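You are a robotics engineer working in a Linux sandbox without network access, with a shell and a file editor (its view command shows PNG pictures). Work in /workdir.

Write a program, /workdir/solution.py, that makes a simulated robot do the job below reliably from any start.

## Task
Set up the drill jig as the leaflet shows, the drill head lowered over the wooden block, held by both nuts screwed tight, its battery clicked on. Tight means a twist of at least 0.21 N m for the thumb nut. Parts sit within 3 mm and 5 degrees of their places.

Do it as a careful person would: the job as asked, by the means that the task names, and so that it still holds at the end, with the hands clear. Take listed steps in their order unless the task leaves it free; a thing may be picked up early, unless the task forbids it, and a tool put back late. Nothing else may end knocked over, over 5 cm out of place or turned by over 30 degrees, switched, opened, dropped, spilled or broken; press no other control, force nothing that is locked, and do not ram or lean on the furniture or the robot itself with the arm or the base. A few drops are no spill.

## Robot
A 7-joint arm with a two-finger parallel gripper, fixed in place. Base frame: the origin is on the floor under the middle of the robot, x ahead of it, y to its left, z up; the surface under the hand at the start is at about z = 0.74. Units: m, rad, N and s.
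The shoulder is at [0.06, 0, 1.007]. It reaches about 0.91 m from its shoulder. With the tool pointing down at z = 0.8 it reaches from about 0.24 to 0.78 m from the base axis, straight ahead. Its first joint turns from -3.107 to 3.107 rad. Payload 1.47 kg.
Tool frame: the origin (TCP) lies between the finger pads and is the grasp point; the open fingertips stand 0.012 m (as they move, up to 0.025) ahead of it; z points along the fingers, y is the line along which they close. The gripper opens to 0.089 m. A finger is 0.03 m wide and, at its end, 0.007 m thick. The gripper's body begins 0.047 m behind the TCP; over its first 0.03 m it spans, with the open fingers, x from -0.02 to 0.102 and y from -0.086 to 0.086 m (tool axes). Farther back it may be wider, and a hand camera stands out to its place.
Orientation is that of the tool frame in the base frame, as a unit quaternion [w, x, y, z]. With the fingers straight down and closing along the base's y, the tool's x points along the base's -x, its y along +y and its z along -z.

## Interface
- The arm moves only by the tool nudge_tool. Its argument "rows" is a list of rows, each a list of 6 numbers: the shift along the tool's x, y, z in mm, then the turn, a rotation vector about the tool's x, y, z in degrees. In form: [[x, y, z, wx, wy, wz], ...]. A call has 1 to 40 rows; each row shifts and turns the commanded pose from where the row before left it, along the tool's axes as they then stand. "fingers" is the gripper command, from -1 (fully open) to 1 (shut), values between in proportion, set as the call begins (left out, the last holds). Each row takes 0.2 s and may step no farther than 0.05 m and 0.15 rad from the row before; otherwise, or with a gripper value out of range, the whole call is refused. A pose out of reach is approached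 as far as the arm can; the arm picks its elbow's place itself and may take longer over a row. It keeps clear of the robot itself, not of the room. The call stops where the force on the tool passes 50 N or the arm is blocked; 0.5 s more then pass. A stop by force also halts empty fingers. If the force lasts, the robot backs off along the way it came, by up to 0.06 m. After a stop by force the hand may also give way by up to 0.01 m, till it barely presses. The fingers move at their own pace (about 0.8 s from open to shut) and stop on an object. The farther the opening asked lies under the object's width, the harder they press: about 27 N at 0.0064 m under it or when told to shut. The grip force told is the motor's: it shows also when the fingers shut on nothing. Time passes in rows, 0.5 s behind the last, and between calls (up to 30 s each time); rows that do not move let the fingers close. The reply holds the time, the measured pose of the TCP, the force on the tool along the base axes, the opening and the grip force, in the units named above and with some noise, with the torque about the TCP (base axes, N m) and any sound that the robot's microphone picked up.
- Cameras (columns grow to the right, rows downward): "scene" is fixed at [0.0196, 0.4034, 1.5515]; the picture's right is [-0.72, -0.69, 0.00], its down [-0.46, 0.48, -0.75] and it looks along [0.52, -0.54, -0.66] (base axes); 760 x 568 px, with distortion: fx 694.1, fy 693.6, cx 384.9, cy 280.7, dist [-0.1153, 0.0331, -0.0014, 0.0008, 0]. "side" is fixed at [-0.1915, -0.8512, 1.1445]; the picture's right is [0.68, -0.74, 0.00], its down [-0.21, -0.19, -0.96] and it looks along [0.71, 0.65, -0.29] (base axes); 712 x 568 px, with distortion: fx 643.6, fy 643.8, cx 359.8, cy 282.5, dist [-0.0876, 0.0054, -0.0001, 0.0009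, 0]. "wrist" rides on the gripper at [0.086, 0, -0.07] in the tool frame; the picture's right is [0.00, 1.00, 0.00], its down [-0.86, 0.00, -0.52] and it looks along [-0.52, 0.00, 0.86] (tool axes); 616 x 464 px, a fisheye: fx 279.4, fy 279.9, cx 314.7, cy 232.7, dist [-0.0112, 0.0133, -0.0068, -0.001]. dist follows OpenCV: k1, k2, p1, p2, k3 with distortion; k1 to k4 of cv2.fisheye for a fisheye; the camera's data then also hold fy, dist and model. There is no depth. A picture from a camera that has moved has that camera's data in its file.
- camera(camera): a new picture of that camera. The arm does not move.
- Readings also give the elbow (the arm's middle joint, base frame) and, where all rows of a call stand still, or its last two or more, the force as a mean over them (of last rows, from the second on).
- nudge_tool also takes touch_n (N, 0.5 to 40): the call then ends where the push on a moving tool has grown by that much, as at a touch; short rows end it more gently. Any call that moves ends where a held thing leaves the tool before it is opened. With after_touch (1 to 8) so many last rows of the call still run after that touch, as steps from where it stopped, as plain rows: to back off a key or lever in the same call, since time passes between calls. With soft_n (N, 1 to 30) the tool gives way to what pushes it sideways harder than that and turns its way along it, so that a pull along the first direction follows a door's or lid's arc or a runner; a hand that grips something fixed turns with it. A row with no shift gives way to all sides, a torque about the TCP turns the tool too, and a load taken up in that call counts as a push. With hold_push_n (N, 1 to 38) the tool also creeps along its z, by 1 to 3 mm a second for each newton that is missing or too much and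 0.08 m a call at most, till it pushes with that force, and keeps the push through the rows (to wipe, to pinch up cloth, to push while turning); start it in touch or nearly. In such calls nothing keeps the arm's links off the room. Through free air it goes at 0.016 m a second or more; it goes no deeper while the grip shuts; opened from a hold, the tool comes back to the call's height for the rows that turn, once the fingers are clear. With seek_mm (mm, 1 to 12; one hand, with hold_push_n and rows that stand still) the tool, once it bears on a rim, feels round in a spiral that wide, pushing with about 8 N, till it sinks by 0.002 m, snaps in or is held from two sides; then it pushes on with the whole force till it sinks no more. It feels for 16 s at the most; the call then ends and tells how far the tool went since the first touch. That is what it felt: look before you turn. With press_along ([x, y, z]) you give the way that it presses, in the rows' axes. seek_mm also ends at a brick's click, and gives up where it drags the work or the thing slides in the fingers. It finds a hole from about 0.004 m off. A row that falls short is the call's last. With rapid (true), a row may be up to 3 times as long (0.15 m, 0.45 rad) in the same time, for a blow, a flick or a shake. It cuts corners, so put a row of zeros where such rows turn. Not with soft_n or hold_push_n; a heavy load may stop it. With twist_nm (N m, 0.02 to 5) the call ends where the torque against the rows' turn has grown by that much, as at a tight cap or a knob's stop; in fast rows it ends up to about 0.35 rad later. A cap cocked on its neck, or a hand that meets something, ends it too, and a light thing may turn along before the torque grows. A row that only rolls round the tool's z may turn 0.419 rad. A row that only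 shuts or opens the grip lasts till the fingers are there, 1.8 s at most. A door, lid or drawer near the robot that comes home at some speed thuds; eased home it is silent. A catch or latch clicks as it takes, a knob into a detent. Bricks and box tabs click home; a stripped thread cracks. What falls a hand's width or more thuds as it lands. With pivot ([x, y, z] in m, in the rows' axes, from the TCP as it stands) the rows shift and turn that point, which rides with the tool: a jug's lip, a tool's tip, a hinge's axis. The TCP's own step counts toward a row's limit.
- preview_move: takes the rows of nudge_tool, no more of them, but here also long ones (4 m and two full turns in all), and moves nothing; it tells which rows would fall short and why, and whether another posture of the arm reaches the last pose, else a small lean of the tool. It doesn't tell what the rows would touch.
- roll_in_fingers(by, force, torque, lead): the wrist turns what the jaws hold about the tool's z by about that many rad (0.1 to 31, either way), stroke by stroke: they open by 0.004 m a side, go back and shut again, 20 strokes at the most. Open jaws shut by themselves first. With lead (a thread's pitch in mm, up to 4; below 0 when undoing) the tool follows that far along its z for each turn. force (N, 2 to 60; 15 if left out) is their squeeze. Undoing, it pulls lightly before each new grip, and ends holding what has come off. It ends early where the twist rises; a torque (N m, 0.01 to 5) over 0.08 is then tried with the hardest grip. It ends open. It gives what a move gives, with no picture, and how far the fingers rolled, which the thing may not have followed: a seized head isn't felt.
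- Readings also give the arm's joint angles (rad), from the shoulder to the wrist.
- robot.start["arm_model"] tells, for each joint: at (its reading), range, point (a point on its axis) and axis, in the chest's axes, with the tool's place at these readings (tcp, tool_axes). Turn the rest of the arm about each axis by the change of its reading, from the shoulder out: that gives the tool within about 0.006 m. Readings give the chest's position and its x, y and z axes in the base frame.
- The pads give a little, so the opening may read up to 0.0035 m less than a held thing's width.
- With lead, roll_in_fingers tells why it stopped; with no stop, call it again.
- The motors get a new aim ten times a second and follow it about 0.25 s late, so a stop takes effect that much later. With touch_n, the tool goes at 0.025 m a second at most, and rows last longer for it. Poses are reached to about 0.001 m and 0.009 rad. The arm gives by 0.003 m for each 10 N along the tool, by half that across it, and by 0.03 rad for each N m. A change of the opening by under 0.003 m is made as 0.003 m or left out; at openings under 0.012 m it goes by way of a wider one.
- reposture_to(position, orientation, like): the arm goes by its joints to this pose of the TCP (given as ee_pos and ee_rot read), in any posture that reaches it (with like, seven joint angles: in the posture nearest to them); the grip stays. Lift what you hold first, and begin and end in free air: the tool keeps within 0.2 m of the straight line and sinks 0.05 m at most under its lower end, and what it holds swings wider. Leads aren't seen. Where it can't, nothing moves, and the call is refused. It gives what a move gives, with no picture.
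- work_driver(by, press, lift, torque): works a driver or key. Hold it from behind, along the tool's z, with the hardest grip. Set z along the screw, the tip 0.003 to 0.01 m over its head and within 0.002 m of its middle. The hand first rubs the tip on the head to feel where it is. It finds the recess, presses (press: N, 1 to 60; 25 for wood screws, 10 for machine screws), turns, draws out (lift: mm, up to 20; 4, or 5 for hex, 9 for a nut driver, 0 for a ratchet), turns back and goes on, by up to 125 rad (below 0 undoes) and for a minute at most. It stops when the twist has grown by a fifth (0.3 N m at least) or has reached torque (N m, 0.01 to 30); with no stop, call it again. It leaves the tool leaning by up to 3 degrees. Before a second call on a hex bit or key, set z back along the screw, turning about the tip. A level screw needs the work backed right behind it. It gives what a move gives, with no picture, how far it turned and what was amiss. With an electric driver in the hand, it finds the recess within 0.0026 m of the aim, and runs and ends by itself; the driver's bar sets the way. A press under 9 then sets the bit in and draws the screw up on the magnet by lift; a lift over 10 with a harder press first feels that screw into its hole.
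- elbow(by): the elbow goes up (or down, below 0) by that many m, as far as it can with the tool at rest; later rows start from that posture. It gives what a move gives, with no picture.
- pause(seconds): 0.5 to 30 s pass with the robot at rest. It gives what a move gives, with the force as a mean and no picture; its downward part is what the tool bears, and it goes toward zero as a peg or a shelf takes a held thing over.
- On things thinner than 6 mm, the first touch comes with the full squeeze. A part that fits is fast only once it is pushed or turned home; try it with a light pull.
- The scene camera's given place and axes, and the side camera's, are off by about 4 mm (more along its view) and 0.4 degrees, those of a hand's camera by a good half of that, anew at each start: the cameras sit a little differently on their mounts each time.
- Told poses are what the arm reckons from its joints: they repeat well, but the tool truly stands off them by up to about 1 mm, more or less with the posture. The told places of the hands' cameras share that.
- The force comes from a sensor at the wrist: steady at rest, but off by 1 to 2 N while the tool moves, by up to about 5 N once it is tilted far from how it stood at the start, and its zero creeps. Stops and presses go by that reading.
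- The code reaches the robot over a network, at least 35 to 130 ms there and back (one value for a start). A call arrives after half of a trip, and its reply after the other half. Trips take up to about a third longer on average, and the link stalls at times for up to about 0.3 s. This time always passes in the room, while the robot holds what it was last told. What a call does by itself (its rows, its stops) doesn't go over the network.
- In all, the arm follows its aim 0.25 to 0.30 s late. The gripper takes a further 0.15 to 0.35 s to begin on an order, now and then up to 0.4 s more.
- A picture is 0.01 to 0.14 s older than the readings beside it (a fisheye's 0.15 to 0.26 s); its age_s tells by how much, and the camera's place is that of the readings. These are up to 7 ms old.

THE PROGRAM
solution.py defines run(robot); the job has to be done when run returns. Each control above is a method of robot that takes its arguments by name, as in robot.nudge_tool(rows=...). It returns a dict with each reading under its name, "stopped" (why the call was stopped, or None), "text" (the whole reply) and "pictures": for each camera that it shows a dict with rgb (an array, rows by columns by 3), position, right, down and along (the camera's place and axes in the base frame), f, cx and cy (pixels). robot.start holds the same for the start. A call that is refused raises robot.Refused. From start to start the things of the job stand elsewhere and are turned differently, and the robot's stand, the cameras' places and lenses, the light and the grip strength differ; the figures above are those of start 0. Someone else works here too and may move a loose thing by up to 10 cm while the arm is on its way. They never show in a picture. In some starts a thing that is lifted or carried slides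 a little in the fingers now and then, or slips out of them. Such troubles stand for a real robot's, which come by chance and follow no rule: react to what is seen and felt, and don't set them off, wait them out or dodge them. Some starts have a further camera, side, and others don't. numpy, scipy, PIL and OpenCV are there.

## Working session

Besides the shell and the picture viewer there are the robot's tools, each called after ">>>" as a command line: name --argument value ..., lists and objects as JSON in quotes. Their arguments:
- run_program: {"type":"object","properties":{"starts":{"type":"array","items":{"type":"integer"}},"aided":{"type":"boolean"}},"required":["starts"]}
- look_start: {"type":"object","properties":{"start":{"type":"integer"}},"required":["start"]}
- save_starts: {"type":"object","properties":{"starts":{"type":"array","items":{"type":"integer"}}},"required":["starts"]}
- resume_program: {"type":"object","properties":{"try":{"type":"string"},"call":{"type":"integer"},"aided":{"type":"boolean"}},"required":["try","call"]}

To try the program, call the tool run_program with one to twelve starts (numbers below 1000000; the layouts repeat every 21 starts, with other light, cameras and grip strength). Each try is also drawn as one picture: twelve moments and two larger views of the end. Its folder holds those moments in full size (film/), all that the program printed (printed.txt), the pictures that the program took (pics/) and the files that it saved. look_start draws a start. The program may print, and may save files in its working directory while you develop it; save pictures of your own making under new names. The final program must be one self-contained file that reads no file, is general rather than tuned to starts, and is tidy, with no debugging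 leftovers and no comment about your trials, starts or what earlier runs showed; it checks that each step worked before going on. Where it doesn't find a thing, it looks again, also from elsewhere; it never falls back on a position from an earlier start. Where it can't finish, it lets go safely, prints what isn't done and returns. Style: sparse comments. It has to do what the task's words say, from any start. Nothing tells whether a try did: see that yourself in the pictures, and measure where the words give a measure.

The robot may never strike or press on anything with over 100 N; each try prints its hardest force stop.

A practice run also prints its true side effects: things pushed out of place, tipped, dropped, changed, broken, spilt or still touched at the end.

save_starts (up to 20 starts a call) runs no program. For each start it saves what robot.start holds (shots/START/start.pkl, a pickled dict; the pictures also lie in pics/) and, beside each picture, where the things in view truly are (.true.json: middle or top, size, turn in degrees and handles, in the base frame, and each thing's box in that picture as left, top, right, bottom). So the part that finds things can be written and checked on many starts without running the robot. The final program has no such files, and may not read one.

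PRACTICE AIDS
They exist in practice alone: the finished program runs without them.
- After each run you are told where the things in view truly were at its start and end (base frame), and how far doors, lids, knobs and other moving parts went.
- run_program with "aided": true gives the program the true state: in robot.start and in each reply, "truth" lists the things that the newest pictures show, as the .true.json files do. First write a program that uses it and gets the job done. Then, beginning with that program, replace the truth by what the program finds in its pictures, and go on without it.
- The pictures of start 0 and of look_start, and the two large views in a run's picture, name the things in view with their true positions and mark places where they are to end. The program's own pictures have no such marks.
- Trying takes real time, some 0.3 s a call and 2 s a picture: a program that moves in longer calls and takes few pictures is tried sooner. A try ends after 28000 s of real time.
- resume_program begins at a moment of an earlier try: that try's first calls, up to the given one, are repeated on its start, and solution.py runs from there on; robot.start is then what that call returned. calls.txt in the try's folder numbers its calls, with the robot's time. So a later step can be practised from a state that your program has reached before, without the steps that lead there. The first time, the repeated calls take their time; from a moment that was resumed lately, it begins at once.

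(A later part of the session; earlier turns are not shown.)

```bash
cd /workdir; cat src/h_job.py
```

```text
# ---------------------------------------------------------------- the job

THREAD_PITCH, NUT_TRAVEL = 1.25 * MM, 7.5 * MM
# Twists (N m) to tighten to; the lower ones are for fingers that slip before the first is reached.
TWISTS = (0.33, 0.3, 0.26)
SHOVES = ("push", "drag")


def first(ways):
    return next(filter(None, ways), None)


def handy_rests(thing):
    """The turns in which to set a part down; one that lies upside down is righted by two quarter turns."""
    if thing.kind == "head":
        return [ON_SIDE, ON_SIDE.T]
    return [ON_END, ON_END.T] if thing.T[2, 2] < -0.5 else [UP]


class Job(Workplace):
    def __init__(self, robot):
        super().__init__(robot)
        self.seats = leaflet_steps()
        self.home, self.failed_grasps, self.cleared = self.arm.T, [], []

    def planner(self, thing):
        return Planner(self.chain, thing, self.besides(thing), self.failed_grasps)

    def free_goals(self, thing, rests, lifted=0.0):
        """Sets of poses in which the part would lie handy on free bench, the best spot first."""
        spots, clearance = self.bare
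        for other in self.besides(thing):
            clearance = np.minimum(clearance, other.distance(spots, 0.3) - 0.3 * other.shape.high[2])
        reach = norm(spots[:, :2] - self.chain.shoulder[:2])
        worth = np.minimum(clearance, thing.shape.radius + 0.06) - np.abs(reach - 0.42) / 3 - norm(spots - thing.p) / 12
        for _ in range(3):
            spot = spots[np.argmax(worth)]
            worth = np.where(norm(spots - spot) < 0.08, -1, worth)
            yield np.array([pose(spot + (height_of_middle(thing.kind, R) + lifted) * Z, turn(Z, yaw) @ R)
                            for R in rests for yaw in range(0, 360, 15)])

    def plan_handier(self, planner):
        """A transfer to a place and pose from which the planner's part is easier to take."""
        thing = planner.thing
        choices = [(handy_rests(thing), 0)]

        def way_to(purpose):
            if purpose in SHOVES:
                return planner.shove(purpose)
            return first(planner.carry(purpose, list(self.free_goals(thing, *choice)), 0.06) for choice in choices)

        if thing.kind == "head":
            return way_to("fetch") or planner.slide()
        if thing.T[2, 2] < 0.5:
            as_it_lies = [ON_END, ON_END.T] if thing.rolls else [level(thing.kind, thing.T)[:3, :3]]
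            choices += [(handy_rests(thing), 8 * MM), (as_it_lies, 0)]
        far = norm(thing.p[:2] - self.chain.shoulder[:2]) > 0.7
        return first(map(way_to, ("fetch", "nip", *SHOVES) if far else ("fetch", *SHOVES, "nip")))

    def plan(self, thing, seat):
        """What to move next and how: the part to its seat or to a handier place, or else a neighbour out of its way."""
        def way_among(others):
            planner = Planner(self.chain, thing, others, self.failed_grasps)
            return planner.carry("fit", seat.goals(self.jig), seat.entry + 0.02, seat.allows) or self.plan_handier(planner)

        way = way_among(self.besides(thing))
        if way:
            return thing, way
        apart = {other: other.distance(apply(thing.T, thing.shape.skin), 0.2).min() for other in self.loose()}
        neighbours = [other for other in sorted(apart, key=apart.get) if other is not thing and apart[other] < 0.15]
        if neighbours and way_among([other for other in self.besides(thing) if other not in neighbours]):
            for other in sorted(neighbours, key=self.cleared.count):
                way = self.inspect(other) and self.plan_handier(self.planner(other))
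                if way:
                    self.cleared.append(other)
                    return other, way
        raise Trouble(f"there is no way to take hold of the {thing.kind}")

    def holding(self):
        return self.held and self.arm.width > self.way.width - 5 * MM

    def approach(self, thing, way):
        """Brings the fingers down to the thing, after a last look that it is still there; gives their pose."""
        arm = self.arm
        self.failed_grasps.append(thing.T @ way.approach)
        self.travel(shifted(thing.T @ way.approach, 0.03 * Z), way.q)
        view = arm.look()
        self.recheck([view], thing.p)
        was = thing.T
        met = align(thing, [view], self.besides(thing), stiffness((2, 2, 0.2), (0.2, 0.2, 3)))
        log("pick", thing.kind, way.purpose, "lean %.0f pitch %.0f askew %.0f" % (angle((was @ way.approach)[:3, 2], -Z), angle(way.hold[:3, 2], -Z), gap(way.hold, way.approach)[1]), met, twist(was, thing.T) * SC, "err", err(thing))
        if thing not in self.things or gap(was, thing.T)[0] > 3 * MM:
            raise Trouble(f"the {thing.kind} has moved")
        T = thing.T @ way.approach
        arm.set_opening(way.opening)
        high, low = shifted(T, (arm.aim[2, 3] - T[2, 3] - 5 * MM) * Z), shifted(T, 4 * MM * Z)
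        arm.follow([high] + line(high, low, 0.025) + line(low, T, 0.008), touch_n=5)
        if gap(arm.T, T)[0] > 2.5 * MM:
            raise Trouble(f"the fingers met something on their way to the {thing.kind}")
        return T

    def pick(self, thing, way):
        arm, T = self.arm, self.approach(thing, way)
        arm.set_opening(0)
        log("  width", arm.width / MM, arm.reply["ft_force"], twist(T, arm.T) * SC)
        if not way.width - 4 * MM < arm.width < (way.width + 4 * MM if way.purpose == "fit" else way.opening - 3 * MM):
            arm.set_opening(way.opening)
            raise Trouble(f"the fingers missed the {thing.kind}")
        self.failed_grasps.pop()
        self.things.remove(thing)
        self.held, self.way = thing, way
        way.hold = way.hold @ pose((inv(T) @ arm.T)[:3, 3] * [1, 0, 1])
        # The battery is nearly square, and the fingers tell its sides apart better than the camera.
        if thing.kind == "battery" and way.purpose == "fit" and (arm.width > 41 * MM) != (way.width > 41 * MM):
            log("  QUARTER")
            way.hold, way.width = pose(R=turn(Z, 90)) @ way.hold, arm.width

    def check_hold(self):
        """Looks whether the part has slid in the fingers, and corrects the hold; tells whether it has."""
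        arm, thing, way = self.arm, self.held, self.way
        view = arm.look()
        if not self.holding():
            raise Trouble(f"the {thing.kind} slipped out of the fingers")
        thing.T = arm.T @ inv(way.hold)
        seen = fit_in_hand(thing, view, self.things)
        log_held(self, thing)
        if seen is None:
            return False
        log("  SLID", thing.kind, twist(thing.T, seen) * SC, "prior err", err(thing), "err", err(Thing(thing.kind, seen)))
        thing.T, way.hold = seen, inv(seen) @ arm.T
        return True

    def descend(self, target, slow_at):
        """Lowers the hand toward the pose until it gets there or touches; gives the height that is left."""
        arm = self.arm
        height, poses = arm.aim[2, 3] - target[2, 3], []
        while height > 0:
            height -= (1.6 if np.abs(height - np.array(slow_at)).min() < 6 * MM else 5) * MM
            poses.append(shifted(target, max(height, 0) * Z))
        arm.follow(poses, touch_n=3.5)
        log("  down", arm.touched, twist(target, arm.T) * SC, arm.reply["ft_force"])
        return arm.T[2, 3] - target[2, 3]

    def insert(self, seat):
        """Lowers the held part into its seat, feeling its way where it catches; tells whether it got there."""
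        arm, way = self.arm, self.way
        target = middle = way.goal @ way.hold
        entry = seat.entry_over(self.jig, way.goal)
        taps, caught, seeks = [], np.inf, 2
        while True:
            height = self.descend(target, (0, entry, entry - 0.026))
            if height < seat.slack:
                return True
            if caught - height > 3 * MM:
                caught, middle, taps = height, target, list(seat.taps)
            if taps:
                target = shifted(middle, self.jig.T[:3, :2] @ taps.pop(0) * MM)
                arm.follow([shifted(arm.aim, 3 * MM * Z), shifted(target, (height + 3 * MM) * Z)])
                continue
            if not seeks:
                return False
            seeks -= 1
            arm.seek()
            log("  SEEK", arm.stopped[:60], twist(target, arm.T) * SC)
            target = shifted(target, (arm.T[:3, 3] - target[:3, 3]) * [1, 1, 0])

    def aim_at(self, goal_sets, lift):
        if not any(self.planner(self.held).place(self.way, goals, lift, 1.2 * MM) for goals in goal_sets):
            raise Trouble(f"the {self.held.kind} sits too badly in the fingers")

    def hover(self, seat):
        """Carries the part to just over where it meets the jig, aiming anew if it has slid."""
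        way, lift = self.way, seat.entry + 0.02
        self.aim_at(seat.goals(self.jig), lift)
        for _ in range(4):
            goal = way.goal
            self.travel(shifted(goal @ way.hold, (seat.entry_over(self.jig, goal) + 0.015) * Z), way.goal_q)
            if self.check_hold():
                self.aim_at([goal[None], *seat.goals(self.jig)], lift)
            if np.allclose(goal, way.goal):
                self.arm.move(shifted(goal @ way.hold, (seat.entry_over(self.jig, goal) + 0.015) * Z), 0.08)
                return
        raise Trouble(f"the {seat.kind} keeps sliding in the fingers")

    def let_go(self):
        self.held.T = self.arm.T @ inv(self.way.hold)
        self.held.T = resting(self.held)
        self.things.append(self.held)
        self.held = None
        self.arm.set_opening(self.way.release)
        self.rise()

    def set_down(self):
        way = self.way
        self.travel(shifted(way.goal @ way.hold, 0.03 * Z), way.goal_q)
        self.descend(shifted(way.goal @ way.hold, -0.02 * Z), (0.02,))
        self.let_go()

    def put_in(self, seat):
        for _ in range(3):
            self.hover(seat)
            hanging = self.arm.rest()
            if self.insert(seat) and (seat.kind != "battery" or self.click(hanging)):
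                self.let_go()
                return
        raise Trouble(f"the {seat.kind} would not go in")

    def click(self, hanging):
        """Pushes the battery home; tells whether it then withstands a light pull."""
        arm = self.arm
        start = arm.aim
        for force in (26, 32):
            if not arm.feel(-0.03, force):
                arm.move(start, 0.03)
            log("  press", arm.touched, twist(self.way.goal @ self.way.hold, arm.T) * SC, arm.reply["ft_force"])
            home = arm.T
            for by in np.arange(1, 9) * MM:
                arm.move(shifted(home, by * Z))
                pull, risen = hanging - arm.rest(), arm.T[2, 3] - home[2, 3]
                log("  pull", by / MM, risen / MM, hanging, pull)
                if pull > 2 or risen > 2 * MM:
                    break
            arm.move(home)
            if pull > 2:
                return True
        return False

    def shove(self, thing, way):
        arm, T = self.arm, self.approach(thing, way)
        path = way.path
        if way.purpose == "drag":
            if not arm.feel(-8 * MM, 3):
                raise Trouble(f"the fingers missed the {thing.kind}")
            path = [shifted(P, (arm.aim[2, 3] - P[2, 3] - 1.2 * MM) * Z) for P in [T] * 3 + path]
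        arm.follow(path, touch_n=9)
        log("  shoved", (arm.T - T)[:3, 3] / MM, arm.touched)
        thing.T = shifted(thing.T, ((arm.T @ inv(way.hold))[:3, 3] - thing.p) * [1, 1, 0])

    def carry_out(self, thing, way, seat):
        arm = self.arm
        if way.purpose in SHOVES:
            self.shove(thing, way)
            return
        self.pick(thing, way)
        if way.purpose == "slide":
            arm.follow(way.path, touch_n=15)
            self.let_go()
        elif arm.feel(0.02, 18, 0.025):
            self.let_go()
            raise Trouble(f"the {thing.kind} is stuck")
        elif way.purpose == "fit":
            self.put_in(seat)
        else:
            self.set_down()

    def is_seated(self, thing, seat, height=0.0):
        """Looks whether the part sits this high over its seat; if it does not, it is left where it is seen."""
        T, others = shifted(self.jig.T @ seat.T, height * Z), self.besides(thing)
        for second_look in (False, True):
            views = self.look_round(T[:3, 3], T[2, 3] - BENCH + 0.17, 0.1, (0, 180)) if second_look else [self.arm.look()]
            fits = []
            for by in np.arange(-height, min(seat.entry, 0.04) + 4 * MM, 3.75 * MM):
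                seen = Thing(thing.kind, shifted(T, by * Z))
                score = align(seen, views, others, stiffness((0.7, 0.7, 2), 2), (2, 1.5, 1, 0.7))
                fits.append((score + colour_match(seen, views, others) + 0.12 * (gap(seen.T, T)[0] < 2.5 * MM), seen.T))
            score, thing.T = max(fits, key=lambda fit: fit[0])
            log("  seated", score, twist(T, thing.T) * SC, "-true", err(Thing(thing.kind, T)), np.array([f[0] for f in fits]))
            if score > 0.8 and gap(thing.T, T)[0] < 2.5 * MM:
                thing.T = T
                return True
        return False

    def screw(self, seat, left):
        """Runs the nut down what is left of its thread until it is tight."""
        arm = self.arm
        home = (self.jig.T @ seat.T)[:3, 3]
        low = home + (fingertip(0.03) - 2 * MM) * Z
        for torque in TWISTS:
            arm.set_opening(0.04)
            self.travel(pose(low + left * Z, self.jig.T[:3, :3] @ DOWN))
            to_roll = 2 * np.pi * (left / THREAD_PITCH + 1)
            for _ in range(5):
                arm.move(pose(low + left * Z, swing(arm.aim[:3, 2], -Z) @ arm.aim[:3, :3]), 0.025, touch_n=6)
                rolled = arm.roll(min(to_roll, 25), torque=torque, lead=THREAD_PITCH / MM)
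                left, to_roll = max(left - rolled / (2 * np.pi) * THREAD_PITCH, 0), to_roll - rolled
                log("  roll", rolled, (arm.T[:3, 3] - low) / MM, arm.reply["torque"])
                if arm.stopped or to_roll < 0.5:
                    break
            tight = "rose to the torque" in arm.stopped
            self.rise()
            if self.is_seated(seat.thing, seat) and tight:
                return
            left = np.clip(seat.thing.p[2] - home[2], 0, NUT_TRAVEL)
        raise Trouble("a nut would not screw tight")

    def free_hand(self):
        """After a mishap: sets down what is still held, and forgets what has dropped; gives the spot where it did."""
        arm, spot = self.arm, None
        if self.held:
            arm.rest()
            if self.holding():
                self.rise()
                choices = itertools.product([handy_rests(self.held), [(arm.T @ inv(self.way.hold))[:3, :3]]], (0, 0.015))
                self.aim_at([goals for choice in choices for goals in self.free_goals(self.held, *choice)], 0.04)
                self.set_down()
            else:
                self.held, spot = None, arm.T[:3, 3]
        self.rise()
        arm.set_opening(OPEN)
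        return spot

    def fit(self, seat):
        spot, troubles = None, [f"the {seat.kind} would not stay in its place"]
        for _ in range(14):
            try:
                dropped = self.free_hand()
                if dropped is not None or not self.loose([seat.kind]):
                    self.seek_lost(seat.kind, spot if dropped is None else dropped)
                if not self.loose([seat.kind]):
                    raise Trouble(f"no {seat.kind} is to be seen")
                thing = min(self.loose([seat.kind]), key=lambda t: norm(t.p - self.chain.shoulder))
                spot = thing.p
                if not self.inspect(thing):
                    continue
                thing, way = self.plan(thing, seat)
                self.carry_out(thing, way, seat)
                spot = thing.p
                if way.purpose == "fit" and self.is_seated(thing, seat, NUT_TRAVEL * (seat.kind == "nut")):
                    thing.fitted, seat.thing = True, thing
                    return
            except Trouble as trouble:
                log("TROUBLE", trouble)
                snapshot(self)
                troubles.append(str(trouble))
                if troubles.count(troubles[-1]) == 5:
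                    break
        raise Trouble(troubles[-1])

    def work(self):
        self.survey()
        nuts = [seat for seat in self.seats if seat.kind == "nut"]
        for seat in self.seats:
            self.fit(seat)
            if seat in nuts:
                self.screw(seat, NUT_TRAVEL)
            if seat is nuts[-1]:
                for nut in nuts:
                    self.screw(nut, 0)
            seat.done = True

    def withdraw(self):
        try:
            self.free_hand()
        except Trouble:
            if self.held:
                self.arm.feel(BENCH - self.arm.T[2, 3], 4, 0.025)
                self.let_go()
        self.travel(self.home)


def run(robot):
    job = Job(robot)
    for stage in (job.work, job.withdraw):
        try:
            stage()
        except Exception as trouble:
            print(f"Stopped: {trouble}.")
    undone = [seat.kind for seat in job.seats if not seat.done]
    print("Not done: " + ", ".join(undone) + "." if undone else "The drill jig is set up.")
```

```bash
cd /workdir; cat src/g_place.py src/d_find.py
```

```text
# ---------------------------------------------------------------- getting about and keeping track

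AREA = np.array([0.16, -0.84]), np.array([0.96, 0.6])
CLEAR = 0.024


class Workplace:
    """What is known of the things on the bench, and the moves and looks that keep it up to date."""

    def __init__(self, robot):
        self.arm = Arm(robot)
        self.chain, self.lens = self.arm.chain, self.arm.lens
        self.things, self.jig, self.bare = [], None, None
        self.held, self.way = None, None

    def besides(self, thing):
        return [t for t in self.things if t is not thing]

    def loose(self, kinds=PARTS):
        return [t for t in self.things if t.kind in kinds and not t.fitted]

    def missing(self, kind):
        return PARTS[kind] - sum(t.kind == kind for t in self.things + [self.held] if t)

    def bearing(self, point):
        return heading(point[:2] - self.chain.shoulder[:2])

    def spare(self, poses):
        """The room that the hand, and what it holds, has in each pose."""
        spare = hand_room(poses, self.arm.width, self.things, BENCH, 3)
        if self.held:
            spare = np.minimum(spare, part_room(poses @ inv(self.way.hold), self.held.shape, self.things, BENCH))
        return spare

    def free_above(self, T, q):
        """The lowest pose over this one that has room all round, or the roomiest in reach, and its posture."""
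        poses = np.array(rising(T, 0.33))
        postures, reached = self.chain.solve(poses, q)
        reached[0] = True
        best = np.argmax(np.where(np.cumprod(reached), np.minimum(self.spare(poses), CLEAR), -1))
        return poses[best], postures[best]

    def route(self, start, end):
        """Postures to pass through: the arm rears back at the shoulder as far as it must to clear everything."""
        ends = self.spare(self.chain.forward(np.array([start, end]))[0]).min()
        best = (0.0, None)
        for back in sorted(itertools.product((0, 0.12, 0.25, 0.4, 0.6), repeat=2), key=sum):
            stops = [start, start - back[0] * np.eye(7)[1], end - back[1] * np.eye(7)[1], end]
            q = np.vstack([np.linspace(a, b, int(np.abs(b - a) @ [30, 30, 20, 20, 15, 15, 5]) + 2)
                           for a, b in zip(stops, stops[1:])])
            spare = min(self.spare(self.chain.forward(q)[0]).min(), link_room(self.chain, q, self.things).min() + 0.02)
            if spare > best[0]:
                best = spare, [stop for stop, by in zip(stops[1:], back) if by]
            if spare > 0.75 * min(ends, CLEAR):
                break
        if best[1] is None:
            raise Trouble("there is no free way for the arm")
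        return best[1]

    def rise(self):
        above = self.free_above(self.arm.T, self.arm.q)[0]
        if gap(above, self.arm.T)[0] > MM:
            self.arm.move(above)

    def travel(self, target, q=None):
        """Brings the hand to free air above the pose."""
        postures, reached = self.chain.solve(target[None], q)
        if not reached[0]:
            raise Trouble("a place is out of reach")
        above, end = self.free_above(target, postures[0])
        self.rise()
        for stop in self.route(self.arm.q, end):
            self.arm.swing_to(self.chain.forward(stop[None])[0][0], stop)
        self.arm.swing_to(above, end)

    def look_down(self, spot, height):
        """A view from over the spot, or from as near it as the arm gets with ease."""
        outward, poses, costs = turn(Z, self.bearing(spot)), [], []
        for lean, by in itertools.product((28, 10, -8), np.arange(-0.4, 0.31, 0.025)):
            R = outward @ turn(Y, -lean) @ DOWN
            poses.append(pose(np.append(spot[:2], BENCH + height) + by * outward[:, 0] - R @ self.lens.mount[:3, 3], R))
            costs.append(10 * abs(by - 0.002 * (28 - lean)) + (28 - lean) / 40)
        q, reached = self.chain.solve(np.array(poses))
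        best = np.argmin(np.where(reached, costs + 3 * awkwardness(self.chain, q), np.inf))
        self.travel(poses[best], q[best])
        return self.arm.look()

    def look_round(self, spot, height, distance, bearings):
        return [self.look_down(spot + turn(Z, self.bearing(spot) + b) @ X * distance, height) for b in bearings]

    def look_everywhere(self, again):
        """Views of all the bench in reach; the second time they are taken from other places."""
        rings = [(0.62, (-48, -16, 16)), (0.4, (40, -10, -60))] if again else [(0.45, (-55, -15, 35)), (0.7, (22, -10, -42))]
        return [self.look_down(self.chain.shoulder + turn(Z, b) @ X * radius, 0.35)
                for radius, bearings in rings for b in bearings]

    def survey(self):
        views = []
        for again in (False, True):
            views += self.look_everywhere(again)
            self.lens.learn_bench(views)
            self.things += find({"jig": 1}, Floor(views, [], *AREA, 4 * MM))
            if self.things:
                break
        else:
            raise Trouble("the jig is not to be seen")
        self.jig = self.things[0]
        self.jig.T[2, 3] = BENCH + PLATE * MM
        self.things += filter(None, [find_leaflet(views, np.array([0.6, -0.5]), np.array([1.15, 0.5]))])
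        close = []
        for yaw in (-135, -45, 45, 135):
            R = turn(Z, self.bearing(self.jig.p) + yaw) @ DOWN
            self.travel(pose(self.jig.p + 0.19 * Z - 0.02 * R[:, 0], R))
            close.append(self.arm.look())
        calibrate(self.lens, self.jig, close + nearest_views(views, self.jig.p, 2), [])
        views += close
        tall = find({"head": 1, "sleeve": 2}, Floor(views, self.things, *AREA, 3 * MM), 0.6)
        self.things += find(dict.fromkeys(RACKS, 1), Floor(views, self.things + tall, *AREA, 3 * MM), 0.6)
        self.search(views, *AREA)
        self.bare = bare_bench(Floor(views, [], *AREA, 0.01), self.things)
        log_world(self)

    def search(self, views, low, high):
        for kind in filter(self.missing, PARTS):
            floor = Floor(views, self.things, low, high, (2 if SHAPES[kind].radius < 0.04 else 3) * MM)
            found = find({kind: self.missing(kind)}, floor)
            log("search", kind, [(t.p * 1000, round(float(t.score), 2), err(t)) for t in found]) if self.bare is not None else 0
            self.things += found

    def recheck(self, views, spot):
        """Forgets loose things that these views show to be gone, and seeks what is missing round the spot."""
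        for thing in self.loose():
            if is_gone(thing, views, self.besides(thing)):
                log("GONE", thing.kind, thing.p * 1000, err(thing))
                self.things.remove(thing)
        self.search(views, spot[:2] - 0.25, spot[:2] + 0.25)

    def inspect(self, thing):
        """Looks closely at a loose thing from both sides; tells whether it is still there."""
        views = self.look_round(thing.p, thing.p[2] - BENCH + 0.19, 0.07, (100, -100))
        self.recheck(views, thing.p)
        if thing in self.things:
            score, seen = settle(thing.kind, look_alikes(thing.kind, thing.T), views, self.besides(thing))
            log("inspect", thing.kind, score, twist(thing.T, seen.T) * SC, "err", err(seen))
            if score > 0.7:
                thing.T = resting(seen)
                return views
            self.things.remove(thing)
        return []

    def seek_lost(self, kind, spot):
        """Looks for a part that has gone: near the spot first, then everywhere."""
        wanted = self.missing(kind)
        if wanted and spot is not None:
            self.recheck(self.look_round(spot, 0.3, 0.1, (180, 60, -60)), spot)
        if wanted and self.missing(kind) >= wanted:
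            views = self.look_round(self.jig.p, 0.26, 0.12, (45, 135, -135, -45))
            self.recheck(views, self.jig.p)
            if kind in ROUND and self.missing(kind) >= wanted:
                self.things += find_on_jig(kind, self.jig, views, self.things)
        views = []
        for again in (False, True):
            if wanted and self.missing(kind) >= wanted:
                views += self.look_everywhere(again)
                self.search(views, *AREA)


# ---------------------------------------------------------------- finding things

UP, ON_SIDE, ON_END, OVER = np.eye(3), turn(X, 90), turn(Y, 90), turn(X, 180)
# The ways each kind can rest: its turn, and after how many degrees about the vertical its outline repeats.
RESTS = {
    "jig": [(UP, 180)], "stand": [(UP, 180)], "tray": [(UP, 180)], "sleeve rack": [(UP, 180)], "pin rack": [(UP, 180)],
    "pin": [(UP, 0), (ON_SIDE, 180)], "sleeve": [(UP, 0), (ON_SIDE, 180)],
    "board": [(UP, 180), (ON_SIDE, 180)], "block": [(UP, 180), (ON_SIDE, 180)],
    "head": [(ON_SIDE, 360), (UP, 180)], "washer": [(UP, 0), (ON_SIDE, 180)], "nut": [(UP, 0), (ON_SIDE, 180)],
    "battery": [(UP, 90)],
}


def height_of_middle(kind, R):
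    return -(SHAPES[kind].skin @ R[2]).min()


def colour_match(thing, views, others):
    """How well the pictures show the thing's colours inside its outline and none of them round it (up to 1)."""
    shape = thing.shape
    sums = {name: np.zeros(2) for name in shape.colours + ["round"]}
    for view in views:
        uv = view.pixels(apply(thing.T, shape.skin[::3]))
        stride = int(np.sqrt(np.ptp(uv, axis=0).prod()) / 40) + 1
        low, high = np.maximum(uv.min(0) - 5 * stride, 0).astype(int), np.maximum(uv.max(0) + 5 * stride, 0).astype(int)
        window = np.s_[low[1]:high[1]:stride, low[0]:high[0]:stride]
        free = view.clear[window]
        if free.sum() < 20:
            continue
        rays = view.lens.rays[window] @ view.T[:3, :3].T
        hits = np.array([piece.hit(thing.local(view.eye), rays @ thing.T[:3, :3]) for piece in shape.pieces])
        inside = np.isfinite(hits.min(0))
        away = cv2.distanceTransform(np.uint8(~inside), cv2.DIST_L2, 3)
        ring = (away > 1.2) & (away < 4)
        depth = np.where(inside, hits.min(0), norm(thing.p - view.eye)) - 4 * MM
        for other in others:
            alike = set(other.shape.colours) & set(shape.colours)
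            ends = view.eye + rays * np.where(ring & bool(alike), 2.0, depth)[..., None]
            free = free & ~other.hides(view.eye, ends, -0.5 * MM)
        piece_colour = np.array([piece.colour for piece in shape.pieces])[hits.argmin(0)]
        for name in sums:
            where = free & (ring if name == "round" else inside & (piece_colour == name))
            sums[name] += view.share(shape.colours if name == "round" else [name], window)[where].sum(), where.sum()
    shares = {name: s[0] / (s[1] + 10) for name, s in sums.items()}
    return np.mean([shares[c] for c in shape.colours if sums[c][1] > 15] or [0]) - shares["round"]


class Floor:
    """A map of the bench, on which the pictures are laid over each other at a chosen height."""

    def __init__(self, views, known, low, high, pitch):
        self.views, self.known, self.pitch = views, known, pitch
        ticks = [np.arange(a, b, pitch) for a, b in zip(low, high)]
        self.grid = np.stack(np.meshgrid(*ticks[:2], [0.0], indexing="ij"), -1)[:, :, 0]

    def filled(self, colours, z):
        total, count = 0, 0.15
        for view in self.views:
            usable = np.uint8(view.clear)
            for thing in self.known:
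                for piece in thing.shape.pieces:
                    skin = apply(thing.T, piece.skin(max(piece.half.max() / 3, 0.01)))
                    if piece.colour in colours or skin[:, 2].max() > z + 0.02:
                        cv2.fillConvexPoly(usable, cv2.convexHull(np.rint(view.pixels(skin)).astype(np.int32)), 0)
            points = self.grid + z * Z
            uv = np.float32(view.pixels(points))
            layers = cv2.remap(np.dstack([view.share(colours) * usable, usable]), uv, None, cv2.INTER_LINEAR)
            weight = np.minimum(0.4 / norm(points - view.eye), 1) ** 3
            total, count = total + weight * layers[..., 0], count + weight * layers[..., 1]
        return np.float32(total / count) ** 2

    def guesses(self, kind, R, period, support, count=3):
        """The best poses for a thing that rests in this way at this height, each with its score."""
        shape = SHAPES[kind]
        middle = support + height_of_middle(kind, R)
        largest = max(shape.pieces, key=lambda piece: piece.half[:2].prod())
        tall = np.abs(R[2]) @ largest.half
        cuts = R[2] @ largest.centre + tall * np.array([-0.85, 0.85] if tall > 15.5 * MM else [0.4])
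        maps = [self.filled(shape.colours, middle + cut) for cut in cuts]
        n = int((shape.radius + 0.01) / self.pitch)
        patch = np.dstack([*np.mgrid[-n:n + 1, -n:n + 1] * self.pitch, np.zeros((2 * n + 1,) * 2)])
        best, best_yaw = np.full(maps[0].shape, -1.0), np.zeros(maps[0].shape)
        for yaw in np.arange(0, max(period, 1), np.degrees(2.5 * self.pitch / shape.radius)):
            score = 0
            for cut, filled in zip(cuts, maps):
                inside = shape.distance((patch + cut * Z) @ turn(Z, yaw) @ R) < 0
                away = cv2.distanceTransform(np.uint8(~inside), cv2.DIST_L2, 3)
                ring = (away > 1.2) & (away < 4)
                stencil = (inside / inside.sum() - ring / ring.sum()) / len(cuts)
                score = score + cv2.filter2D(filled, -1, stencil, borderType=cv2.BORDER_REPLICATE)
            best_yaw[score > best] = yaw
            best = np.maximum(best, score)
        peaks = np.argwhere((best == ndimage.maximum_filter(best, n)) & (best > 0.15))
        return [(best[i, j], pose(self.grid[i, j] + middle * Z, turn(Z, best_yaw[i, j]) @ R))
                for i, j in sorted(peaks, key=lambda p: -best[tuple(p)])[:count]]


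def look_alikes(kind, T):
    """Poses with much the same outline, each with whether it is meant to rest level."""
    turns = {"jig": [turn(Z, 180)], "tray": [turn(Z, 180)],
             "battery": [turn(Z, 90), OVER, ON_SIDE, ON_SIDE.T, ON_END, ON_END.T]}.get(kind, [])
    poses = [T] + [T @ pose(R=R) for R in turns]
    if kind in ("pin", "nut"):
        poses += [T @ pose(times * SHAPES[kind].body.centre, OVER) for times in (0, 2)]
    if kind not in PARTS:
        return [(P, True) for P in poses]
    options = [(P, False) for P in poses] + [(level(kind, P), True) for P in poses]
    if kind in ("washer", "nut"):
        options += [(pose(T[:3, 3], turn(Z, yaw) @ turn(X, lean)), False) for yaw in range(0, 360, 60) for lean in (35, 70)]
    if kind in WOOD:
        options += [(shifted(T, 0.012 * Z) @ pose(R=turn(axis, s * lean)), False) for axis, lean in ((X, 40), (Y, 15)) for s in BOTH]
    return options


def level(kind, T):
    """The nearest pose in which the thing stands or lies square."""
    R = T[:3, :3]
    axes = [R[:, 2], unit(Z - R[2, 2] * R[:, 2])] if kind in ROUND else R.T
    top = max((s * a for a in axes for s in BOTH), key=lambda a: a[2])
    return pose(T[:3, 3], swing(top, Z) @ R)


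def nearest_views(views, point, count=5):
    shown = [v for v in views if v.at(v.clear, v.pixels(point + 0.01 * np.vstack([np.eye(3), -np.eye(3)]))).any()]
    return sorted(shown, key=lambda v: norm(v.eye - point))[:count]


def oddness(thing, others):
    """A handicap for a pose in which the thing is not upright, is sunk in the bench or floats."""
    skin = apply(thing.T, thing.shape.skin)
    air = min([skin[:, 2].min() - BENCH] + [max(other.distance(skin).min(), 0) for other in others])
    return 0.04 * (thing.T[2, 2] < 0.9) + 0.06 * np.clip(abs(air) / MM - 2, 0, 5)


def settle(kind, options, views, others):
    """Fits each of the poses to the pictures; gives the best score (up to 2) and that thing."""
    results = []
    for T, square in options:
        thing = Thing(kind, T)
        near = nearest_views(views, thing.p)
        if not near:
            continue
        close = [o for o in others if o.distance(thing.p[None], 0.3)[0] < thing.shape.radius + 0.15]
        edges = align(thing, near, close, stiffness((8, 8, 4), (0.1, 0.1, 10) if square else 15))
        score = edges + colour_match(thing, near, close)
        results.append((score + 0.04 * square - oddness(thing, close), score, thing))
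    return max(results, key=lambda r: r[0])[1:] if results else (0.0, None)


def candidates(kind, count, floor):
    """Fitted things of this kind with their scores, one for each promising spot on the floor."""
    supports = BENCH + np.array([0, 8, PLATE] if kind in PARTS else [0]) * MM
    guesses = [g for R, period in RESTS[kind] for z in supports for g in floor.guesses(kind, R, period, z, count + 3)]
    guesses.sort(key=lambda g: -g[0])
    results = []
    while guesses and len(results) < count + 3 and sum(r[0] > 1.25 for r in results) < count:
        top, spot = guesses[0][0], guesses[0][1][:2, 3]
        here = [norm(T[:2, 3] - spot) < min(SHAPES[kind].radius, 0.03) for _, T in guesses]
        poses = [T for (score, T), h in zip(guesses, here) if h and score > 0.6 * top]
        guesses = [g for g, h in zip(guesses, here) if not h]
        score, thing = settle(kind, [(T, True) for T in poses], floor.views, floor.known)
        if thing:
            results.append(settle(kind, look_alikes(kind, thing.T), floor.views, floor.known))
    return [r for r in results if r[1]]


def overlap(a, b, room):
    return np.mean(b.distance(apply(a.T, a.shape.skin)) < room)


def has_own_place(thing, known):
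    return all(overlap(thing, o, -2 * MM) < 0.2 and (o.kind != thing.kind or norm(o.p - thing.p) > 4 * MM) for o in known)


def find(wanted, floor, least=0.85):
    """Things that are not known yet; wanted tells how many of each kind."""
    results = [(score, thing) for kind, count in wanted.items()
               for score, thing in candidates(kind, count + (kind in RACKS), floor)
               if score > least and (kind in RACKS or has_own_place(thing, floor.known))]
    choices = []
    for order in itertools.permutations(wanted):
        found = []
        for score, thing in sorted(results, key=lambda r: (order.index(r[1].kind), -r[0])):
            thing.score = score
            if sum(o.kind == thing.kind for o in found) < wanted[thing.kind]:
                found += [thing] * all(max(overlap(thing, o, 2 * MM), overlap(o, thing, 2 * MM)) < 0.25 for o in found)
        choices.append(found)
    return max(choices, key=lambda found: sum(thing.score for thing in found))


def find_on_jig(kind, jig, views, known):
    """A part that lies flat on the plate, the block or the yoke, told by its edges as the colour may be the same."""
    middle, results = height_of_middle(kind, UP), []
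    for height in np.array([0, 30, 117]) * MM:
        spots = apply(jig.T, lattice((-0.112, -0.062, height), (0.112, 0.062, height), 4 * MM).reshape(-1, 3))
        for spot in spots[np.abs(np.min([other.distance(spots) for other in known], 0)) < 1.5 * MM]:
            thing = Thing(kind, pose(spot + middle * Z))
            if all(overlap(thing, other, -MM) < 0.1 for other in known):
                results.append((align(thing, views, known, stiffness((4, 4, 0.5), 0.5), (3, 1.5)), thing.T))
    score, thing = settle(kind, [(T, True) for _, T in sorted(results, key=lambda r: -r[0])[:12]], views, known)
    log("search on jig", score, thing and err(thing))
    return [thing] if score > 1.25 and has_own_place(thing, known) else []


def find_leaflet(views, low, high):
    """The leaflet's face, from its lower corners: paper within them, bench outside."""
    within = lattice((-0.2, 0.01, 0), (0.2, 0.08, 0), 0.035).reshape(-1, 3)
    outside = np.vstack([lattice((-0.2, -0.005, 0.01), (0.2, -0.005, 0.01), 0.02).reshape(-1, 3)]
                        + [lattice((s * 0.222, 0, 0), (s * 0.222, 0.04, 0), 0.005).reshape(-1, 3) for s in BOTH])
    within = np.vstack([within, lattice((-0.2, 0.008, 0), (0.2, 0.008, 0), 0.02).reshape(-1, 3)])
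    points = apply(LEAN, np.vstack([within, outside]))
    pitch, start = 0.005, np.append(low[:2] - 0.25, BENCH)
    grid = lattice(start, start + np.ceil(np.append(high[:2] - low[:2] + 0.5, 0.07) / pitch) * pitch - 1e-9, pitch)
    paper, count = 0, 0.3
    for view in views:
        layer = view.at(np.where(view.clear, 2 - view.share(["bench", "blue"]), 0), view.pixels(grid))
        paper, count = paper + np.maximum(layer - 1, 0), count + (layer > 0)
    paper = (paper / count) ** 3
    places = lattice(np.append(low[:2], BENCH), np.append(high[:2], BENCH), 0.008).reshape(-1, 1, 3)
    best = (0.45, None)
    for yaw in range(-170, -8, 2):
        index = np.rint((places + points @ turn(Z, yaw).T - start) / pitch).astype(int)
        values = paper[tuple(np.clip(index, 0, np.array(paper.shape) - 1).T)].T
        score = values[:, :len(within)].mean(1) - values[:, len(within):].mean(1)
        if score.max() > best[0]:
            best = score.max(), Thing("leaflet", pose(places[score.argmax(), 0], turn(Z, yaw)) @ LEAN)
    if best[1]:
        align(best[1], views, [], stiffness((15, 15, 1), (0.1, 0.1, 4)), (6, 5, 4, 3, 2, 1.5, 1))
    return best[1]


def resting(thing):
    """The thing's pose, not under the bench, and right way up if its ends are alike."""
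    T = thing.T @ pose(R=OVER) if thing.kind in ("washer", "sleeve", *WOOD) and thing.T[2, 2] < 0 else thing.T
    return shifted(T, max(BENCH - apply(T, thing.shape.skin)[:, 2].min(), 0) * Z)


def is_gone(thing, views, others):
    """Whether the views show the thing's place well, and the thing not there."""
    skin = apply(thing.T, thing.shape.skin[::4])
    showing = [v for v in views if norm(v.eye - thing.p) < 0.4 and np.mean(
        v.at(v.clear, v.pixels(skin)) & ~np.any([o.hides(v.eye, skin + 6 * MM * unit(v.eye - skin)) for o in others], 0)) > 0.6]
    if not showing:
        return False
    seen = Thing(thing.kind, thing.T)
    edges = align(seen, showing, others, stiffness(0.7, 1.5), (2, 1.5, 1, 1))
    return edges < 0.35 and edges + colour_match(seen, showing, others) < 0.7


def bare_bench(floor, things):
    """Points on the bench, each with its distance from the edge and from anything unknown."""
    spots = floor.grid + BENCH * Z
    bare = floor.filled(["bench"], BENCH) > 0.25
    for thing in things:
        bare |= thing.distance(spots, 0.05) < 0.04
    return spots[bare], ndimage.distance_transform_edt(np.pad(bare, 1))[1:-1, 1:-1][bare] * floor.pitch


def fit_in_hand(thing, view, others):
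    """The held thing's pose if the picture shows that it has slid or turned between the pads, else None."""
    R = view.tool[:3, :3]
    down = unit(R[2, 1] * R[:, 1] - Z)
    axes, pads = np.stack([np.cross(R[:, 1], down), R[:, 1], down], 1), view.tool @ pose(0.012 * Z)

    def fit(T, belief, handicap):
        seen = Thing(thing.kind, T)
        edges = align(seen, [view], others, belief, (4, 2.5, 1.5, 1, 1, 0.7))
        return edges + colour_match(seen, [view], others) - handicap, seen.T

    fits = [fit(thing.T, stiffness(0.15, 0.3), 0)]
    for by, degrees in itertools.product((0, 3, 6, 10, 15, -4), (0,) if thing.kind == "battery" else (0, -12, 12)):
        T = shifted(pads @ pose(R=turn(Y, degrees)) @ inv(pads) @ thing.T, by * MM * down)
        fits.append(fit(T, stiffness((1, 0.3, 1.5), (0.3, 2, 0.3), axes), 0.08 + 0.03 * (by < 0) + 0.1 * bool(degrees)))
        if not degrees:
            fits.append(fit(T, stiffness((0.3, 0.3, 1.5), 0.3, axes), 0.03 + 0.03 * (by < 0)))
    seen = max(fits, key=lambda f: f[0])[1]
    by, ray = seen[:3, 3] - thing.p, unit(thing.p - view.eye)
    across = by @ unit(np.cross(ray, R[:, 1]))
    return seen if abs(across) > 0.9 * MM or abs(by @ ray) > 2.5 * MM or gap(thing.T, seen)[1] > 4 else None
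```

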